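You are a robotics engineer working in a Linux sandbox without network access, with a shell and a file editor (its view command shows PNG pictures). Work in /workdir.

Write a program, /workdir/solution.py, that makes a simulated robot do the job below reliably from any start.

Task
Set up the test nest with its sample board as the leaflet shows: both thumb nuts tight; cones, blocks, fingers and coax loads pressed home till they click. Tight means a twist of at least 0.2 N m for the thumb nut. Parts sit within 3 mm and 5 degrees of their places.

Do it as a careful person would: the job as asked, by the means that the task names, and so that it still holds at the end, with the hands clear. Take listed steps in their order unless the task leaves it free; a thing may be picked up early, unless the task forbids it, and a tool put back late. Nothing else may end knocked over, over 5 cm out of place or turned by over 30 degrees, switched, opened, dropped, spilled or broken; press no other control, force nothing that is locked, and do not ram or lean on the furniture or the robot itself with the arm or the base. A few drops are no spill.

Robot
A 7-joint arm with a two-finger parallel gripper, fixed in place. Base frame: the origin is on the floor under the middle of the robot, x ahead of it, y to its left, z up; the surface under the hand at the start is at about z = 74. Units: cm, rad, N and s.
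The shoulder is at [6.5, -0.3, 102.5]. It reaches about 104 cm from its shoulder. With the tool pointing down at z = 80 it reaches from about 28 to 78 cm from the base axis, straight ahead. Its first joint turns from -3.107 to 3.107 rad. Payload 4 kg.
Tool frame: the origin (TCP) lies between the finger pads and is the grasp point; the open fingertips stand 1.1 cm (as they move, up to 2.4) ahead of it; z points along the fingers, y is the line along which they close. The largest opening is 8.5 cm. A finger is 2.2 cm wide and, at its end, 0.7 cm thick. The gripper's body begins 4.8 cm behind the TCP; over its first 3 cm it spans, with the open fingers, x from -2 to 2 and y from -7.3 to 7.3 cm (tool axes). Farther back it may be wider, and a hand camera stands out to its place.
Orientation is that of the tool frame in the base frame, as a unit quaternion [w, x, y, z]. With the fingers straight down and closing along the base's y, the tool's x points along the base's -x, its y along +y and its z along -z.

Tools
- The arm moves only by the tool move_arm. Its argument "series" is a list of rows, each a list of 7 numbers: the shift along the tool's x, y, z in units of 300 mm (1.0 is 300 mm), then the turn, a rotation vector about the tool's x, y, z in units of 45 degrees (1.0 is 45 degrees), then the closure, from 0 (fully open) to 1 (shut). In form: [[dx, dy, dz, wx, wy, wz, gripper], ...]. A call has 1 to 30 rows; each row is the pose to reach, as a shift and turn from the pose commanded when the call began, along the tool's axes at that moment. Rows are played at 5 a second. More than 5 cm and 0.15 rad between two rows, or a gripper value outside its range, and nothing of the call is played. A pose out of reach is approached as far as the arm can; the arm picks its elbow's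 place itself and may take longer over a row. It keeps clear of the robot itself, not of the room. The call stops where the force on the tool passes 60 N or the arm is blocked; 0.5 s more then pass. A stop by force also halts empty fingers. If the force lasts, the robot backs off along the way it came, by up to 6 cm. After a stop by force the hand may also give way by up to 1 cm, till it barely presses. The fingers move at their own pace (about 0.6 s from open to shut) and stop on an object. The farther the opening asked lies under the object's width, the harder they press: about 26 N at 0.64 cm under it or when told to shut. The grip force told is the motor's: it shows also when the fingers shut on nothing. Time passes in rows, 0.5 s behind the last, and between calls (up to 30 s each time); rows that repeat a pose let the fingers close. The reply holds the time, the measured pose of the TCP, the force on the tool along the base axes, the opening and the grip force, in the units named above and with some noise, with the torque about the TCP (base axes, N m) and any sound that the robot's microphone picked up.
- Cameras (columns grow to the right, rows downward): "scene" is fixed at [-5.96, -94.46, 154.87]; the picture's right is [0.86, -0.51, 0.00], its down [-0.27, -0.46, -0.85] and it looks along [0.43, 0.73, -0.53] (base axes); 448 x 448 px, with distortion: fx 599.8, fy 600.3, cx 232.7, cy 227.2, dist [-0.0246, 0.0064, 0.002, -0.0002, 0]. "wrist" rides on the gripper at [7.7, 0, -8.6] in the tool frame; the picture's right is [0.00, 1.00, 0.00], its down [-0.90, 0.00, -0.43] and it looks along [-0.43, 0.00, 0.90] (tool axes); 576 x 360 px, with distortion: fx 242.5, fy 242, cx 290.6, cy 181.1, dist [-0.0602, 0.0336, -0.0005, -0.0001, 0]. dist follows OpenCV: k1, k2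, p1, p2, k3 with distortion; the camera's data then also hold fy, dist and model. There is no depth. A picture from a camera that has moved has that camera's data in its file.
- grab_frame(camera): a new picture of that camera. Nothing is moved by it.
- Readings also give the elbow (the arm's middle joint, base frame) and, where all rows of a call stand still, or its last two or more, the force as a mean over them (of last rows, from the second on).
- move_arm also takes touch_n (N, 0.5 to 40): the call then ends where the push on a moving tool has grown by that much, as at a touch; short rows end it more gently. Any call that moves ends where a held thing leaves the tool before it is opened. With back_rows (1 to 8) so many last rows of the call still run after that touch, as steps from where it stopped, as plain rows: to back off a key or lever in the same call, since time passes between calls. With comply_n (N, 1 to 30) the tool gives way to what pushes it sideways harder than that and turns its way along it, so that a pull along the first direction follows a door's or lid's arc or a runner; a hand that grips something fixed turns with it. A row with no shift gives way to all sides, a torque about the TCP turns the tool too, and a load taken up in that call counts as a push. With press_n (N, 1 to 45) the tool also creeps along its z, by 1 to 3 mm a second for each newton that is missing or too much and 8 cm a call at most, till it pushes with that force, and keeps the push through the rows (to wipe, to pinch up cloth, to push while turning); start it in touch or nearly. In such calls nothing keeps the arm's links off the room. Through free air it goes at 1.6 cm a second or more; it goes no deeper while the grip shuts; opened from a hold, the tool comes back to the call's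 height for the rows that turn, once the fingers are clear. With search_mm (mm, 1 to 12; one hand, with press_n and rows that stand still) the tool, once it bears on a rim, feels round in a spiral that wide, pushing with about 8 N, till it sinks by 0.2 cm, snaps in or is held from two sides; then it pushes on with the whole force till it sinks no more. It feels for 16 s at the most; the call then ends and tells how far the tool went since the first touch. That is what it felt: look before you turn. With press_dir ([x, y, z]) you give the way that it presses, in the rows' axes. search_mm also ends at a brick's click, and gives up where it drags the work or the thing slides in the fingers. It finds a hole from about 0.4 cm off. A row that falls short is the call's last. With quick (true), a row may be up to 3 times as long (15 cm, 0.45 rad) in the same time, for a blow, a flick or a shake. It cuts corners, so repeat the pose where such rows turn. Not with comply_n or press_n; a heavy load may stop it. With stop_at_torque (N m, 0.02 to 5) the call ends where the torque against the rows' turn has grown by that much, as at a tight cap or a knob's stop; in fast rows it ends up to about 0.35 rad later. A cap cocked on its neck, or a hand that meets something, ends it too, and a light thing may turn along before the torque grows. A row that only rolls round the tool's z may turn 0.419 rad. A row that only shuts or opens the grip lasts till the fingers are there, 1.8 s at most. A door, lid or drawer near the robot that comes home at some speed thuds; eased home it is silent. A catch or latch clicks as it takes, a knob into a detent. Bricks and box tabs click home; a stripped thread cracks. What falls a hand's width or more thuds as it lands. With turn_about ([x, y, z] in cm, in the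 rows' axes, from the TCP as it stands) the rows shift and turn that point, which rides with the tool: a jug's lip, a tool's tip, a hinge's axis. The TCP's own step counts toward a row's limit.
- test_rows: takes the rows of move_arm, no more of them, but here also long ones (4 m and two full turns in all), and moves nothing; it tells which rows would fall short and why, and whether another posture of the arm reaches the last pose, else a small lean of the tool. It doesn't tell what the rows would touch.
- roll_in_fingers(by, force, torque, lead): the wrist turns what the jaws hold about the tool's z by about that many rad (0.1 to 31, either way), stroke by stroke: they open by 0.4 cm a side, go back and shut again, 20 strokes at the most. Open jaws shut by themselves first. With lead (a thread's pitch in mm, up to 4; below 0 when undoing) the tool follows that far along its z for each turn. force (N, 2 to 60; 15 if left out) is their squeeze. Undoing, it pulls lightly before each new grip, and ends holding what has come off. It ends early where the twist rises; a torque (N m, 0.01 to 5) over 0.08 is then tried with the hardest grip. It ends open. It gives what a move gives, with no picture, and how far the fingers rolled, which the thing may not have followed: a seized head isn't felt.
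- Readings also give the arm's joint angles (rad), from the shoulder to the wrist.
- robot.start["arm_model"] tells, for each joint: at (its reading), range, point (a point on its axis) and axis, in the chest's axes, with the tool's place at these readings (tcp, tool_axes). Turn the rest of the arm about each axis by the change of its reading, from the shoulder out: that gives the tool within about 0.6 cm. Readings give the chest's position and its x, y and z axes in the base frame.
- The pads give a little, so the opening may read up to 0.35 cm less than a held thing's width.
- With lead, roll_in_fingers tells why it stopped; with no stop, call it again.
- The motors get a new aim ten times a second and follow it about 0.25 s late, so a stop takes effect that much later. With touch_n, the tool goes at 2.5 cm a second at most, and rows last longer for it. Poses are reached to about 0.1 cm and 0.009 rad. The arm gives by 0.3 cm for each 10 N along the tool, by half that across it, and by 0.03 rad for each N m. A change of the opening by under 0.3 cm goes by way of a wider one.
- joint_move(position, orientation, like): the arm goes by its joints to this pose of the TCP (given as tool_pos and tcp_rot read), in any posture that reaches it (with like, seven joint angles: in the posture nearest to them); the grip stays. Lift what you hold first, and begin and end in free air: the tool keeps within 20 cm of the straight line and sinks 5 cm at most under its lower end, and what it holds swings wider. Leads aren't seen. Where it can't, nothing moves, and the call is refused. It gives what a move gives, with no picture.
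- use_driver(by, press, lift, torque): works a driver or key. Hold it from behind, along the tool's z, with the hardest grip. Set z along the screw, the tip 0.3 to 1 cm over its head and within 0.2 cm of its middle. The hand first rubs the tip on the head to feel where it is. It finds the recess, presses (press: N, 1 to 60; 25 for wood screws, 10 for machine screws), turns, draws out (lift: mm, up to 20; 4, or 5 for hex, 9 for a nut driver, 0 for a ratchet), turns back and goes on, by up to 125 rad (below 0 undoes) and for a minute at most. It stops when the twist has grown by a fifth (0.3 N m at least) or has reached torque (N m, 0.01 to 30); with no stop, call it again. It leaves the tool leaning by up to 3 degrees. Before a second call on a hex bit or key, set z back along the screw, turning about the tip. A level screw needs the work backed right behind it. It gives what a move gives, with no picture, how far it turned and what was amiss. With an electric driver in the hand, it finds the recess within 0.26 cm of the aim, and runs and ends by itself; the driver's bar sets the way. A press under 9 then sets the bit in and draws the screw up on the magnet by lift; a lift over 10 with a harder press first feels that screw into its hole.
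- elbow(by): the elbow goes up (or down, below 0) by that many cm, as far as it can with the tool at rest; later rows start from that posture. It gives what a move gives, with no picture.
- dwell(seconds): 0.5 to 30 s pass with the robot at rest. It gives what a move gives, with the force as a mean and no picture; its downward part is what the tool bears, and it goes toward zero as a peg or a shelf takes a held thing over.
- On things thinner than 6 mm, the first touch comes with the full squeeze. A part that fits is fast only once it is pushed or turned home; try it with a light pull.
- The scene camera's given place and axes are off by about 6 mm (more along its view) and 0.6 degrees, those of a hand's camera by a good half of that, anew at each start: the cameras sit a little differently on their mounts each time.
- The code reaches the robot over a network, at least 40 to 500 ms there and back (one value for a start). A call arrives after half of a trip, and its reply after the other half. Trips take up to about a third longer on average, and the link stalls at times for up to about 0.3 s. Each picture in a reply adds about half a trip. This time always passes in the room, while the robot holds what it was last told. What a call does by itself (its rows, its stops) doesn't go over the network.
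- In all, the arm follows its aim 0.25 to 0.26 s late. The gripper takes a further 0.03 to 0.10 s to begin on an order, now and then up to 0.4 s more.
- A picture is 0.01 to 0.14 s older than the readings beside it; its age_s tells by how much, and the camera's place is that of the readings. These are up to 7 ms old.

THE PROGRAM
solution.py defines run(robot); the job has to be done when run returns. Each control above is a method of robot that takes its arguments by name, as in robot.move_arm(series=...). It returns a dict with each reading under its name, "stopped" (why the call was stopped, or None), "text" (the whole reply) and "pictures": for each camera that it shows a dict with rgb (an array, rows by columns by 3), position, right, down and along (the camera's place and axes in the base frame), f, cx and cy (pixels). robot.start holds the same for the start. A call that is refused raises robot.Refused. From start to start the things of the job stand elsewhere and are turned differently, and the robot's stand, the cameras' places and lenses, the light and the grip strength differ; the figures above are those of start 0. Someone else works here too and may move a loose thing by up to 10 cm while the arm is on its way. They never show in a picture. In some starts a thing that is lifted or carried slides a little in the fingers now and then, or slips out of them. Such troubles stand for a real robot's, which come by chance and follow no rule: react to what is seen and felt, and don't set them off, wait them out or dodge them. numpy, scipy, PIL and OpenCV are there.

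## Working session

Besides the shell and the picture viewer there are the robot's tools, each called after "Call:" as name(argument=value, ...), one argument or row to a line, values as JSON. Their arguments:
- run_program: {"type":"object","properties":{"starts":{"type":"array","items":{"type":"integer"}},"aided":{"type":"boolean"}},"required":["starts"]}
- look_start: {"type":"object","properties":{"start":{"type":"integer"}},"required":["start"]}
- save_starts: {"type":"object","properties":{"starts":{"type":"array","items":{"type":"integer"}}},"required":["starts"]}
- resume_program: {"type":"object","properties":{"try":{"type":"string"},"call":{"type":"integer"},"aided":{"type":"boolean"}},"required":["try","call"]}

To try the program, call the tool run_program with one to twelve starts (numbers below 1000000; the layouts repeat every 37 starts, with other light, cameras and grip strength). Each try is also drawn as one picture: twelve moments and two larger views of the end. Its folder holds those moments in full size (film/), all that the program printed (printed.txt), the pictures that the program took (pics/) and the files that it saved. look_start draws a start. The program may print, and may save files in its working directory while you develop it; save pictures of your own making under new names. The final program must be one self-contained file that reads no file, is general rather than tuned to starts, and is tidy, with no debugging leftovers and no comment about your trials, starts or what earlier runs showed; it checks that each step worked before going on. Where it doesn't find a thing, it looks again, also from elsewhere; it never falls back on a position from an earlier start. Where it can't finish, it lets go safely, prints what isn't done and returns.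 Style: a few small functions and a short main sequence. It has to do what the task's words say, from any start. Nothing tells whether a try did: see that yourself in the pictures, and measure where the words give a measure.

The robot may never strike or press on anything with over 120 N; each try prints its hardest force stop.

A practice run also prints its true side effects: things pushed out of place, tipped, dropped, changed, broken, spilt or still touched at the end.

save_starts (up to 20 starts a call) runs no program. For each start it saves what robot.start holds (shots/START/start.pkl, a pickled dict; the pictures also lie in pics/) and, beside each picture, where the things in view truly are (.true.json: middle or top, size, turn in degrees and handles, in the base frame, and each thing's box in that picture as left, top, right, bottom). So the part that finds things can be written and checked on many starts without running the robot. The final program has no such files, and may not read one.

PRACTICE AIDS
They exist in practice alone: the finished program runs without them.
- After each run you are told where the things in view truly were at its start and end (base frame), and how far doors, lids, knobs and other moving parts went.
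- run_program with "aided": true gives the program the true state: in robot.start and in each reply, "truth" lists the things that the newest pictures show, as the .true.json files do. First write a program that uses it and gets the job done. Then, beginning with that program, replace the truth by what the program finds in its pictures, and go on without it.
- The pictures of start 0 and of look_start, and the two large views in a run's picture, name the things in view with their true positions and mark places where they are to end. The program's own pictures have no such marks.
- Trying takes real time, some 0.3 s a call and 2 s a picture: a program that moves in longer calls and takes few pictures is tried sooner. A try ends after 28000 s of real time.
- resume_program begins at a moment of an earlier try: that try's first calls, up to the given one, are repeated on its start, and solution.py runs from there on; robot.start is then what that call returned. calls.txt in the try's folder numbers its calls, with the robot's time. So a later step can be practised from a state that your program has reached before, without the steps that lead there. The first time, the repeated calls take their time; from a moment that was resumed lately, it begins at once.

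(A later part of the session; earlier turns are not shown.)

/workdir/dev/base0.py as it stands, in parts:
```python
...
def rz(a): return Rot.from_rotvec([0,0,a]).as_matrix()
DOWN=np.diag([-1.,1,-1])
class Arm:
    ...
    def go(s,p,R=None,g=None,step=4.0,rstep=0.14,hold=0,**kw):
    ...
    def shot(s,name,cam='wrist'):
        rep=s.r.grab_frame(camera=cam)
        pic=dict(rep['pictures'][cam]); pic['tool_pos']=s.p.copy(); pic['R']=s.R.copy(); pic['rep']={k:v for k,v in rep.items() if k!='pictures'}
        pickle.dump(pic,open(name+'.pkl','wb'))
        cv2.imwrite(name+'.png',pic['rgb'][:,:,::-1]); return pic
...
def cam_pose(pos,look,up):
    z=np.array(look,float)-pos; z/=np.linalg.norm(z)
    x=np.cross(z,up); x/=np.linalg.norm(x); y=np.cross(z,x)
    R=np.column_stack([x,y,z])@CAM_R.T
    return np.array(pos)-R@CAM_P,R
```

```bash
cd /workdir; ls -R runs/004_start0 | head -50; head -40 runs/004_start0/printed.txt; cat runs/004_start0/calls.txt | cut -c1-200
```

```text
runs/004_start0:
calls.txt
film
film.png
pics
printed.txt
s0.pkl
s0.png
s1.pkl
s1.png
s2.pkl
s2.png
s3.pkl
s3.png
solution.py

runs/004_start0/film:
00_0s.png
01_0s.png
02_0s.png
03_6s.png
04_6s.png
05_6s.png
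06_6s.png
07_6s.png
08_6s.png
09_8s.png
10_8s.png
11_8s.png

runs/004_start0/pics:
000_scene.json
000_scene.png
000_wrist.json
000_wrist.png
002_wrist.json
002_wrist.png
005_wrist.json
005_wrist.png
007_wrist.json
007_wrist.png
009_wrist.json
009_wrist.png
010_wrist.json
010_wrist.png
011_wrist.json
011_wrist.png
012_wrist.json
012_wrist.png
/workdir/runs/004_start0 ['.link', 'solution.py', 'printed.txt', 'pics'] True
time: 2.2
tool_pos: [45.01, 12.26, 109.88]
tcp_rot: [-0.001, 0.0, 1.0, 0.002]
wrist_force: [-0.2, 0.3, -0.6]
moment: [0.04, 0.0, 0.01]
grip_width: 8.55
gripper_force: 0.1
joint angles: [0.541, 0.23, 0.319, 1.433, -0.075, 1.492, 2.918]
elbow: [14.47, 4.48, 143.2]
joints allow a turn about the tool's z of: [6.283, -0.175]
chest position: [0.0, 0.03, 102.49]
chest axes: [[1.0, 0.0, 0.0], [0.0, 1.0, 0.0], [0.0, 0.0, 1.0]]
dict_keys(['stopped', 'text', 'time', 'tool_pos', 'tcp_rot', 'wrist_force', 'moment', 'grip_width', 'gripper_force', 'joint angles', 'elbow', "joints allow a turn about the tool's z of", 'chest position', 'chest axes', 'truth', 'pictures']) []
1.2712109088897705
time: 5.6
tool_pos: [44.93, 11.74, 110.05]
tcp_rot: [0.0, -0.569, 0.823, -0.001]
wrist_force: [-0.6, -0.1, -0.4]
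moment: [0.03, 0.05, -0.01]
grip_width: 8.55
gripper_force: 0.2
joint angles: [-0.398, 0.991, -2.039, 1.403, 1.004, 2.054, 3.061]
elbow: [37.62, -14.85, 125.89]
out of reach, approached as far as the arm can: row 10 (row 10: joint 6, 7 at its end (1 is at the shoulder); short by 0.1 cm and 0.105 rad)
joints allow a turn about the tool's z of: [6.283, 0.0]
chest position: [0.01, 0.03, 102.49]
chest axes: [[1.0, 0.0, 0.0], [0.0, 1.0, 0.0], [0.0, 0.0, 1.0]]
time: 6.4
tool_pos: [44.89, 11.86, 109.97]
tcp_rot: [0.001, -0.571, 0.821, -0.001]
wrist_force: [-0.4, -0.8, -0.3]
moment: [-0.03, 0.01, -0.03]
grip_width: 8.55
gripper_force: 0.1
joint angles: [-0.396, 0.991, -2.037, 1.408, 1.005, 2.051, 3.063]
elbow: [37.81, -14.64, 125.98]
out of reach, approached as far as the arm can: row 1 (row 1: joint 6, 7 at its end (1 is at the shoulder); short by 0.2 cm and 0.14 rad)
joints allow a turn about the tool's z of: [6.283, 0.0]
chest position: [0.0, 0.03, 102.49]
1 2.2 s move_arm
2 2.2 s grab_frame
3 5.6 s move_arm
4 5.6 s grab_frame
5 6.4 s move_arm
6 6.5 s grab_frame
7 7.3 s move_arm
8 7.4 s grab_frame
9 7.5 s grab_frame
10 7.5 s grab_frame
11 7.7 s grab_frame
```

```bash
cd /workdir; cat dev/base0.py > solution.py; cat >> solution.py <<'EOF'
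def run(robot):
    a=Arm(robot)
    r=a.go([45,12,110],DOWN)
    r=a.go([45,12,110],rz(-np.pi/2)@DOWN)
    r=a.go([45,12,110],rz(-np.pi+.01)@DOWN); print(r['text'])
    a.shot('s0')
    p,R=cam_pose(np.array([58,11,105.]),[82,14,86],[0,0,1])
    r=a.go(p,R); print(r['text'])
    a.shot('s1')
    p,R=cam_pose(np.array([62,11,112.]),[82,14,86],[0,0,1])
    r=a.go(p,R); print(r['text'])
    a.shot('s2')
    a.shot('sc','scene')
EOF
```

```text
(no output)
```

Call:
run_program(
  starts=[0],
)

```text
start 0: the program ran to its end; ended at 13 s after 9 calls; force stops 0; side effects: none; picture: runs/005_start0/film.png
truly, at the start (base frame, cm): test nest base middle [47.3, 6.5, 79.3], turned -39.0 degrees; sample board middle [37.1, -24.6, 76.0], turned 176.0 degrees; spacer sleeve middle [59.3, 53.8, 76.5], turned -93.0 degrees; spacer sleeve middle [49.1, 48.9, 76.5], turned 164.0 degrees; press plate middle [49.5, -20.5, 76.0], turned -90.0 degrees; guide cone middle [37.0, 48.0, 78.8], turned -90.0 degrees; guide cone middle [37.0, 43.0, 78.8], turned -90.0 degrees; guide cone middle [37.0, 38.0, 78.8], turned -90.0 degrees; guide cone middle [37.0, 33.0, 78.8], turned -90.0 degrees; probe block middle [52.7, 40.9, 75.3], turned 103.0 degrees; probe block middle [59.5, 25.4, 75.3], turned -132.0 degrees; probe block middle [65.9, 19.0, 75.3], turned 112.0 degrees; probe block middle [68.3, 41.1, 75.3], turned 45.0 degrees; thumb nut middle [72.8, -16.6, 74.7], turned -163.0 degrees; thumb nut middle [60.4, -37.3, 74.7], turned 145.0 degrees; push finger middle [32.9, 35.6, 74.7], turned -177.0 degrees
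truly, at the end (base frame, cm): test nest base middle [47.3, 6.5, 79.3], turned -39.0 degrees; sample board middle [37.1, -24.6, 76.0], turned 176.0 degrees; spacer sleeve middle [59.3, 53.8, 76.5], turned -93.0 degrees; spacer sleeve middle [49.1, 48.9, 76.5], turned 164.0 degrees; press plate middle [49.5, -20.5, 76.0], turned -90.0 degrees; guide cone middle [37.0, 48.0, 78.8], turned -90.0 degrees; guide cone middle [37.0, 43.0, 78.8], turned -90.0 degrees; guide cone middle [37.0, 38.0, 78.8], turned -90.0 degrees; guide cone middle [37.0, 33.0, 78.8], turned -90.0 degrees; probe block middle [52.7, 40.9, 75.3], turned 103.0 degrees; probe block middle [59.5, 25.4, 75.3], turned -132.0 degrees; probe block middle [65.9, 19.0, 75.3], turned 112.0 degrees; probe block middle [68.3, 41.1, 75.3], turned 45.0 degrees; thumb nut middle [72.8, -16.6, 74.7], turned -163.0 degrees; thumb nut middle [60.4, -37.3, 74.7], turned 145.0 degrees; push finger middle [32.9, 35.6, 74.7], turned -177.0 degrees
time: 8.1
tool_pos: [45.06, 12.01, 110.04]
tcp_rot: [-0.002, 1.0, 0.007, 0.0]
wrist_force: [-0.2, -0.3, -0.4]
moment: [-0.03, 0.01, -0.04]
grip_width: 8.55
gripper_force: 0.1
joint angles: [0.881, 0.267, 0.798, 1.442, -0.192, 1.513, -0.077]
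elbow: [13.8, 8.33, 142.98]
joints allow a turn about the tool's z of: [3.665, -3.316]
chest position: [0.0, 0.03, 102.49]
chest axes: [[1.0, 0.0, 0.0], [0.0, 1.0, 0.0], [0.0, 0.0, 1.0]]
time: 11.7
tool_pos: [64.58, 11.83, 95.39]
tcp_rot: [-0.039, 0.779, 0.048, 0.623]
wrist_force: [-1.3, -0.1, 0.1]
moment: [-0.04, 0.03, 0.03]
grip_width: 8.55
gripper_force: 0.1
joint angles: [0.583, 0.771, 0.422, 2.37, -0.077, -1.271, -0.293]
elbow: [30.82, 15.82, 132.35]
joints allow a turn about the tool's z of: [5.411, -5.585]
chest position: [0.0, 0.03, 102.49]
chest axes: [[1.0, 0.0, 0.0], [0.0, 1.0, 0.0], [0.0, 0.0, 1.0]]
time: 13.1
tool_pos: [66.24, 11.55, 101.34]
tcp_rot: [-0.038, 0.847, 0.065, 0.526]
wrist_force: [0.3, 0.0, 0.9]
moment: [-0.04, 0.11, -0.01]
grip_width: 8.55
gripper_force: 0.0
joint angles: [0.548, 0.414, 0.428, 2.171, 0.14, -0.529, -0.269]
elbow: [20.78, 8.47, 140.91]
joints allow a turn about the tool's z of: [5.411, -5.585]
chest position: [0.0, 0.03, 102.49]
chest axes: [[1.0, 0.0, 0.0], [0.0, 1.0, 0.0], [0.0, 0.0, 1.0]]
```

```bash
cd /workdir; python3 -c "
import cv2,numpy as np
ims=[cv2.imread(f'runs/005_start0/s{i}.png') for i in (0,2)]
cv2.imwrite('v/a.png',cv2.resize(np.vstack(ims),None,fx=2,fy=2,interpolation=cv2.INTER_CUBIC))"
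```

```text
(no output)
```

View /workdir/v/a.png

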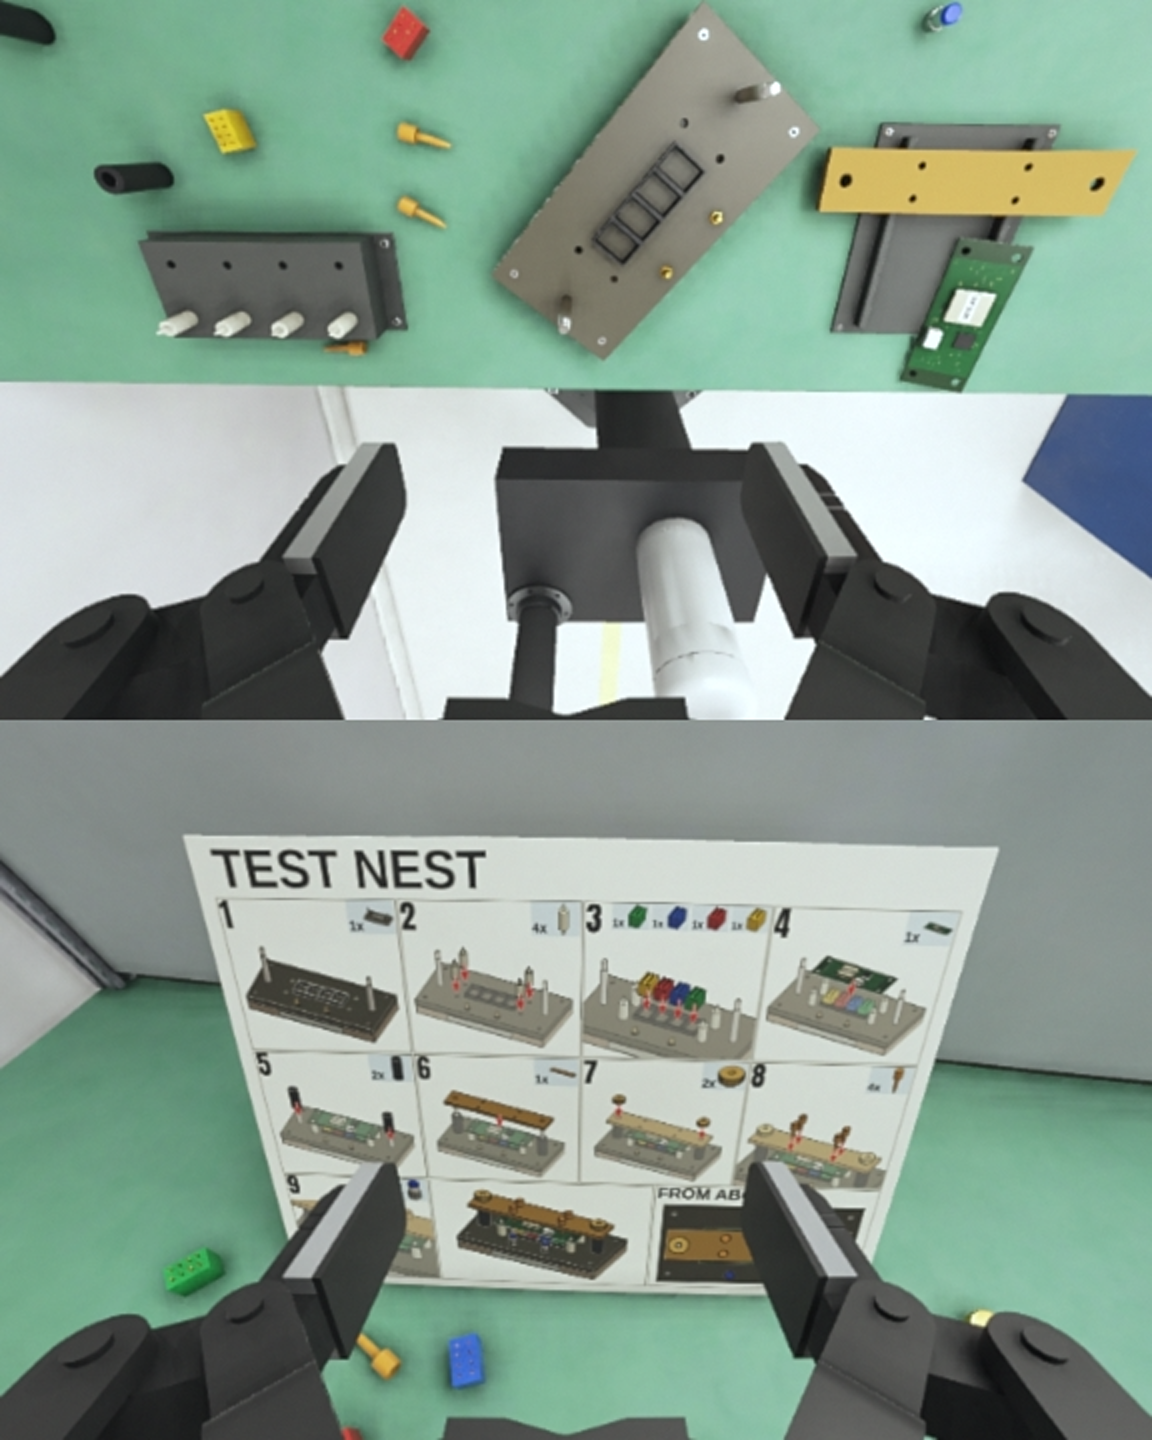

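```bash
cd /workdir; cat >> dev/base0.py <<'EOF'
def ray(p,u,v):
    K=np.array([[p['f'],0,p['cx']],[0,p['fy'],p['cy']],[0,0,1]])
    x,y=cv2.undistortPoints(np.array([[[u,v]]],float),K,p['dist']).ravel()
    d=p['right']*x+p['down']*y+p['along']; return d/np.linalg.norm(d)
def tri(obs):
    A=np.zeros((3,3)); b=np.zeros(3)
    for p,u,v in obs:
        d=ray(p,u,v); M=np.eye(3)-np.outer(d,d); A+=M; b+=M@p['position']
    return np.linalg.solve(A,b)
EOF
python3 -c "
exec(open('dev/base0.py').read())
w=pickle.load(open('runs/005_start0/s2.pkl','rb')); s=pickle.load(open('shots/0/start.pkl','rb'))['pictures']['scene']
print(tri([(w,92,57),(s,274.5,89.5)]),tri([(w,499,64),(s,398,139)]))
d=ray(w,430,290); print(w['position']+d*(74-w['position'][2])/d[2])
d=ray(w,200,283); print(w['position']+d*(74-w['position'][2])/d[2])
"
```

```text
[ 84.57489385  35.77298951 100.41081584] [ 89.40771739  -6.46418396 100.60208333]
[74.26280554 -8.47888441 74.        ]
[70.15033354 26.0692972  74.        ]
```

```bash
cd /workdir; cat dev/base0.py > solution.py; cat >> solution.py <<'EOF'
def run(robot):
    a=Arm(robot)
    r=a.go([45,12,110],DOWN)
    r=a.go([45,12,110],rz(-np.pi/2)@DOWN)
    r=a.go([45,12,110],rz(-np.pi+.01)@DOWN)
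    TL=np.array([84.6,35.8,100.4]); ex=(np.array([89.4,-6.5,100.4])-TL); ey=np.array([69.5,33.8,74])-TL
    n=np.cross(ey,ex); n/=np.linalg.norm(n); print(n)
    k=0
    for v,us in ((0.25,(0.15,0.38,0.62,0.85)),(0.53,(0.85,0.62,0.38,0.15)),(0.83,(0.18,0.5,0.82))):
        for u in us:
            c=TL+ex*u+ey*v
            m=n.copy()
            if v>0.8: m=m+np.array([0,0,.7]); m/=np.linalg.norm(m)
            p,R=cam_pose(c+m*(14.5 if v<0.8 else 18),c,[0,0,1])
            r=a.go(p,R,hold=1); print(r['stopped'],r['tool_pos'],p)
            a.shot(f'L{k}'); k+=1
    a.go([55,0,105],rz(-np.pi+.01)@DOWN)
    for i,(x,y,z) in enumerate([(44,6.5,90),(44,6.5,86),(46,-20,82),(36,-24,82),(60,-14,79),(69,-16.6,78),(56,25.4,78),(49,25,78),(48,41,82),(36,40,86)]):
        a.go([a.p[0],a.p[1],92]); a.go([x,y,92],rz(-np.pi+.01)@DOWN); a.go([x,y,z],hold=1); a.shot(f'P{i}')
EOF
```

```text
(no output)
```

Call:
run_program(
  starts=[0],
  aided=true,
)

```text
start 0: the program ran to its end; ended at 81 s after 66 calls; force stops 1, the hardest at 60 N; side effects: none; picture: runs/006_start0/film.png
truly, at the start (base frame, cm): test nest base middle [47.3, 6.5, 79.3], turned -39.0 degrees; sample board middle [37.1, -24.6, 76.0], turned 176.0 degrees; spacer sleeve middle [59.3, 53.8, 76.5], turned -93.0 degrees; spacer sleeve middle [49.1, 48.9, 76.5], turned 164.0 degrees; press plate middle [49.5, -20.5, 76.0], turned -90.0 degrees; guide cone middle [37.0, 48.0, 78.8], turned -90.0 degrees; guide cone middle [37.0, 43.0, 78.8], turned -90.0 degrees; guide cone middle [37.0, 38.0, 78.8], turned -90.0 degrees; guide cone middle [37.0, 33.0, 78.8], turned -90.0 degrees; probe block middle [52.7, 40.9, 75.3], turned 103.0 degrees; probe block middle [59.5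, 25.4, 75.3], turned -132.0 degrees; probe block middle [65.9, 19.0, 75.3], turned 112.0 degrees; probe block middle [68.3, 41.1, 75.3], turned 45.0 degrees; thumb nut middle [72.8, -16.6, 74.7], turned -163.0 degrees; thumb nut middle [60.4, -37.3, 74.7], turned 145.0 degrees; push finger middle [32.9, 35.6, 74.7], turned -177.0 degrees
truly, at the end (base frame, cm): test nest base middle [47.3, 7.2, 79.3], turned -37.0 degrees; sample board middle [37.1, -24.6, 76.0], turned 176.0 degrees; spacer sleeve middle [59.3, 53.8, 76.5], turned -93.0 degrees; spacer sleeve middle [49.1, 48.9, 76.5], turned 164.0 degrees; press plate middle [49.5, -20.5, 76.0], turned -90.0 degrees; guide cone middle [37.0, 48.0, 78.8], turned -90.0 degrees; guide cone middle [37.0, 43.0, 78.8], turned -90.0 degrees; guide cone middle [37.0, 38.0, 78.8], turned -90.0 degrees; guide cone middle [37.0, 33.0, 78.8], turned -90.0 degrees; probe block middle [53.4, 35.6, 75.3], turned 99.0 degrees; probe block middle [59.5, 25.4, 75.3], turned -132.0 degrees; probe block middle [65.9, 19.0, 75.3], turned 112.0 degrees; probe block middle [68.3, 41.1, 75.3], turned 45.0 degrees; thumb nut middle [72.8, -16.6, 74.7], turned -163.0 degrees; thumb nut middle [60.4, -37.3, 74.7], turned 145.0 degrees; push finger middle [32.9, 35.6, 74.7], turned -177.0 degrees
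[-0.86068405 -0.09766628  0.49968416]
None [76.87, 28.54, 92.52] [76.98948473 28.4380621  92.69929119]
None [78.11, 18.75, 92.78] [78.09348473 18.7090621  92.69929119]
None [79.31, 8.69, 92.61] [79.24548473  8.5570621  92.69929119]
None [80.34, -1.31, 92.93] [80.34948473 -1.1719379  92.69929119]
None [75.98, -1.9, 85.26] [76.12148473 -1.7319379  85.30729119]
stopped in row 3: the arm was blocked; the commanded pose is now the measured one [75.83, -0.06, 85.81] [75.01748473  7.9970621  85.30729119]
stopped in row 3: the force on the tool passed its limit at 60 N (the readings are from after the stop); the commanded pose is now the measured one [75.69, 1.26, 86.59] [73.86548473 18.1490621  85.30729119]
None [73.04, 27.76, 85.34] [72.76148473 27.8780621  85.30729119]
None [66.41, 25.7, 82.13] [66.291557   25.77258803 82.20028383]
None [67.64, 12.56, 82.17] [67.827557   12.23658803 82.20028383]
None [69.5, -1.53, 82.19] [69.363557   -1.29941197 82.20028383]
```

```bash
cd /workdir; cat > dev/mont.py <<'EOF'
import sys,cv2,numpy as np
# usage: mont.py out cols scale crop(x0,y0,x1,y1|-) files...
out,cols,sc,crop=sys.argv[1],int(sys.argv[2]),float(sys.argv[3]),sys.argv[4]
ims=[]
for f in sys.argv[5:]:
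    im=cv2.imread(f)
    if crop!='-':
        x0,y0,x1,y1=map(int,crop.split(',')); im=im[y0:y1,x0:x1]
    ims.append(cv2.resize(im,None,fx=sc,fy=sc,interpolation=cv2.INTER_CUBIC if sc>1 else cv2.INTER_AREA))
h=max(i.shape[0] for i in ims); w=max(i.shape[1] for i in ims)
ims=[cv2.copyMakeBorder(i,0,h-i.shape[0],0,w-i.shape[1],cv2.BORDER_CONSTANT) for i in ims]
while len(ims)%cols: ims.append(ims[0]*0)
cv2.imwrite(out,np.vstack([np.hstack(ims[i:i+cols]) for i in range(0,len(ims),cols)]))
EOF
R=runs/006_start0; python3 dev/mont.py v/a.png 3 2.6 180,90,400,270 $R/L{0,1,2,3,7,5,4,8,9}.png
```

```text
(no output)
```

View /workdir/v/a.png

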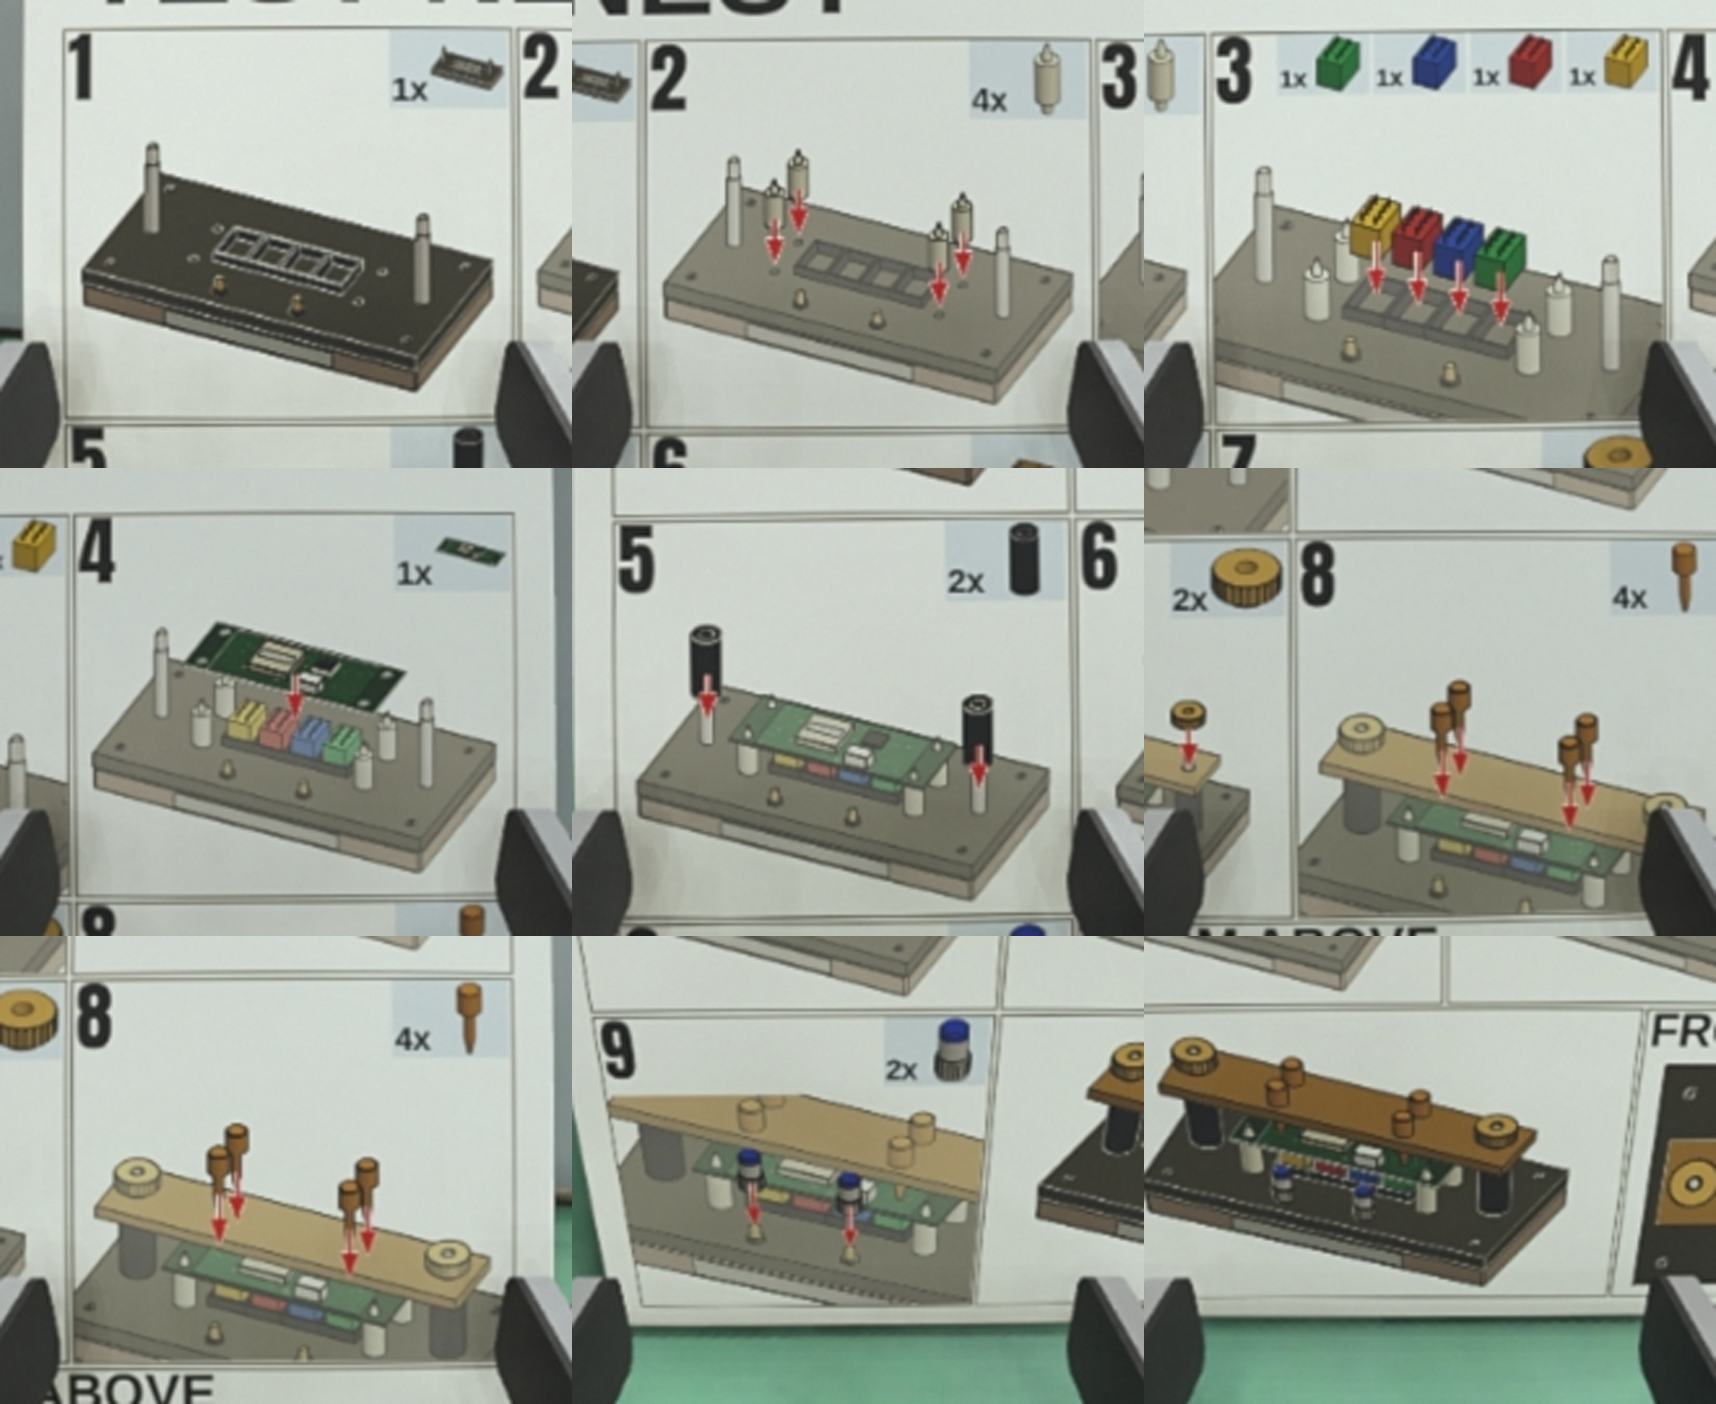

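```bash
cd /workdir; R=runs/006_start0; python3 dev/mont.py v/a.png 2 2.0 70,0,506,230 $R/P{1,2,3,4,5,6,7,9}.png
```

```text
(no output)
```

View /workdir/v/a.png

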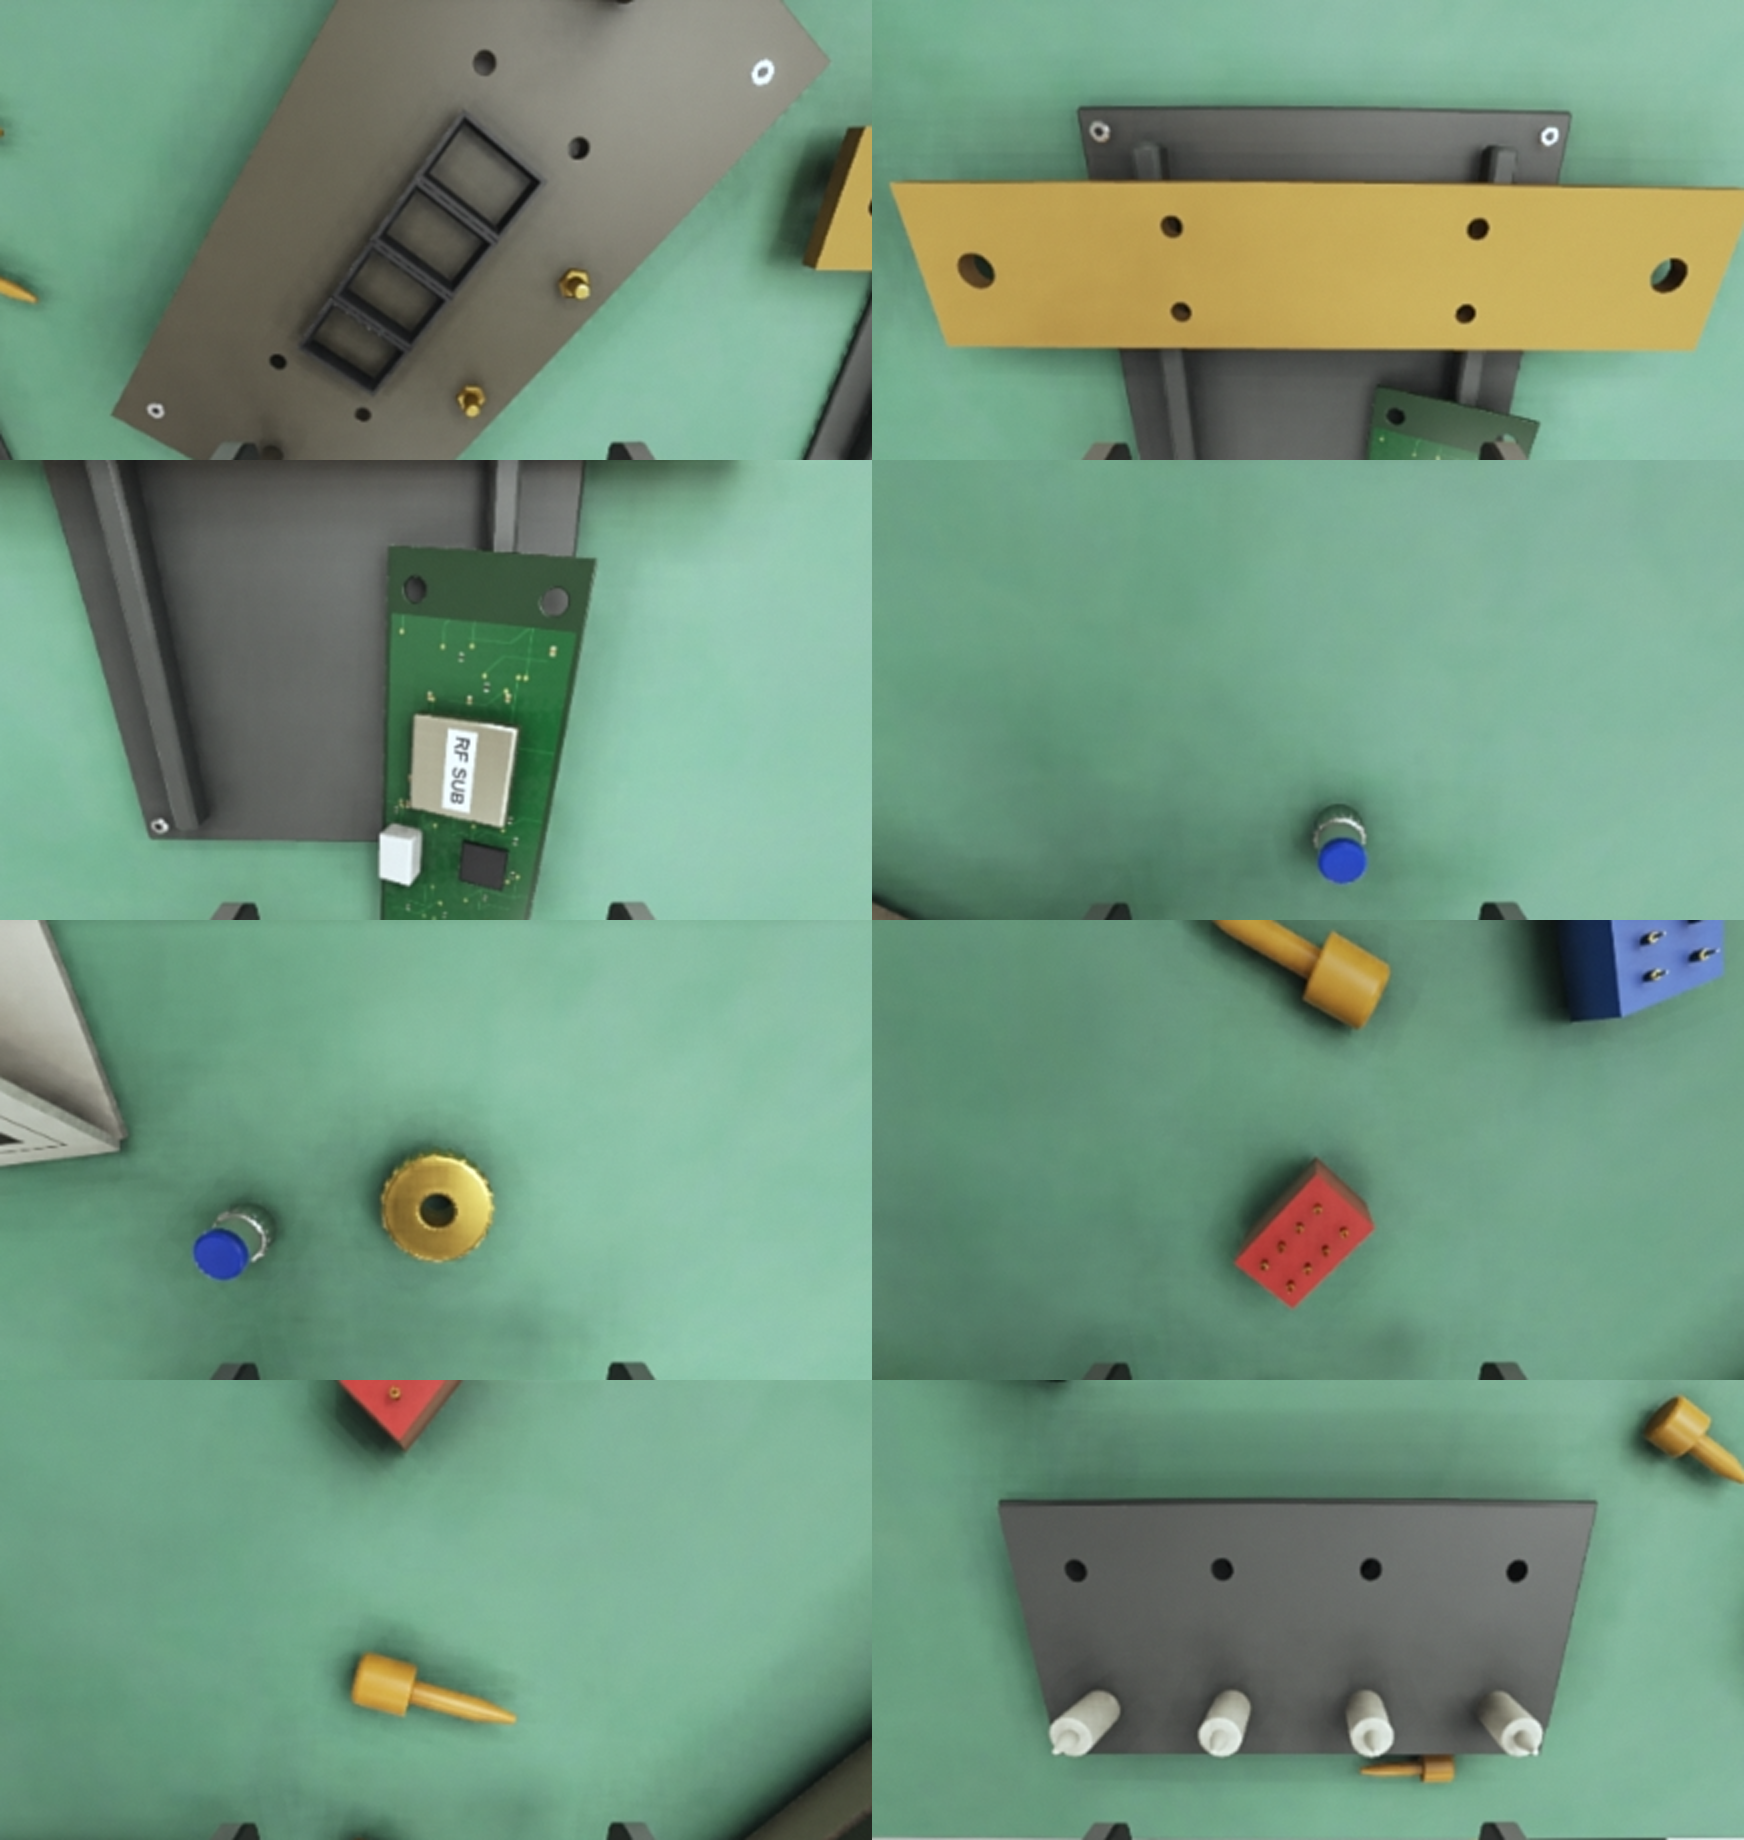

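```bash
cd /workdir; python3 dev/mont.py v/a.png 4 1 - $(for i in $(seq 12 23); do echo shots/$i/pics/000_scene.png; done); python3 dev/mont.py v/b.png 4 1 - $(for i in $(seq 24 35); do echo shots/$i/pics/000_scene.png; done); python3 -c "
import json
for i in range(37):
  for t in json.load(open(f'shots/{i}/pics/000_scene.true.json'))['things']:
    if t['name']=='push finger' and t['tilt']!=90: print(i,t)
"
```

```text
2 {'name': 'push finger', 'centre': [45.1, 25.3, 76.6], 'size': [1.4, 1.4, 4.3], 'yaw': 24.0, 'tilt': 8, 'foot_top_z': [74.3, 78.8], 'box': [204, 276, 211, 284]}
20 {'name': 'push finger', 'centre': [42.0, 42.9, 76.7], 'size': [1.4, 1.4, 4.3], 'yaw': -75.0, 'tilt': 0, 'foot_top_z': [74.5, 78.8], 'box': [119, 163, 124, 168]}
```

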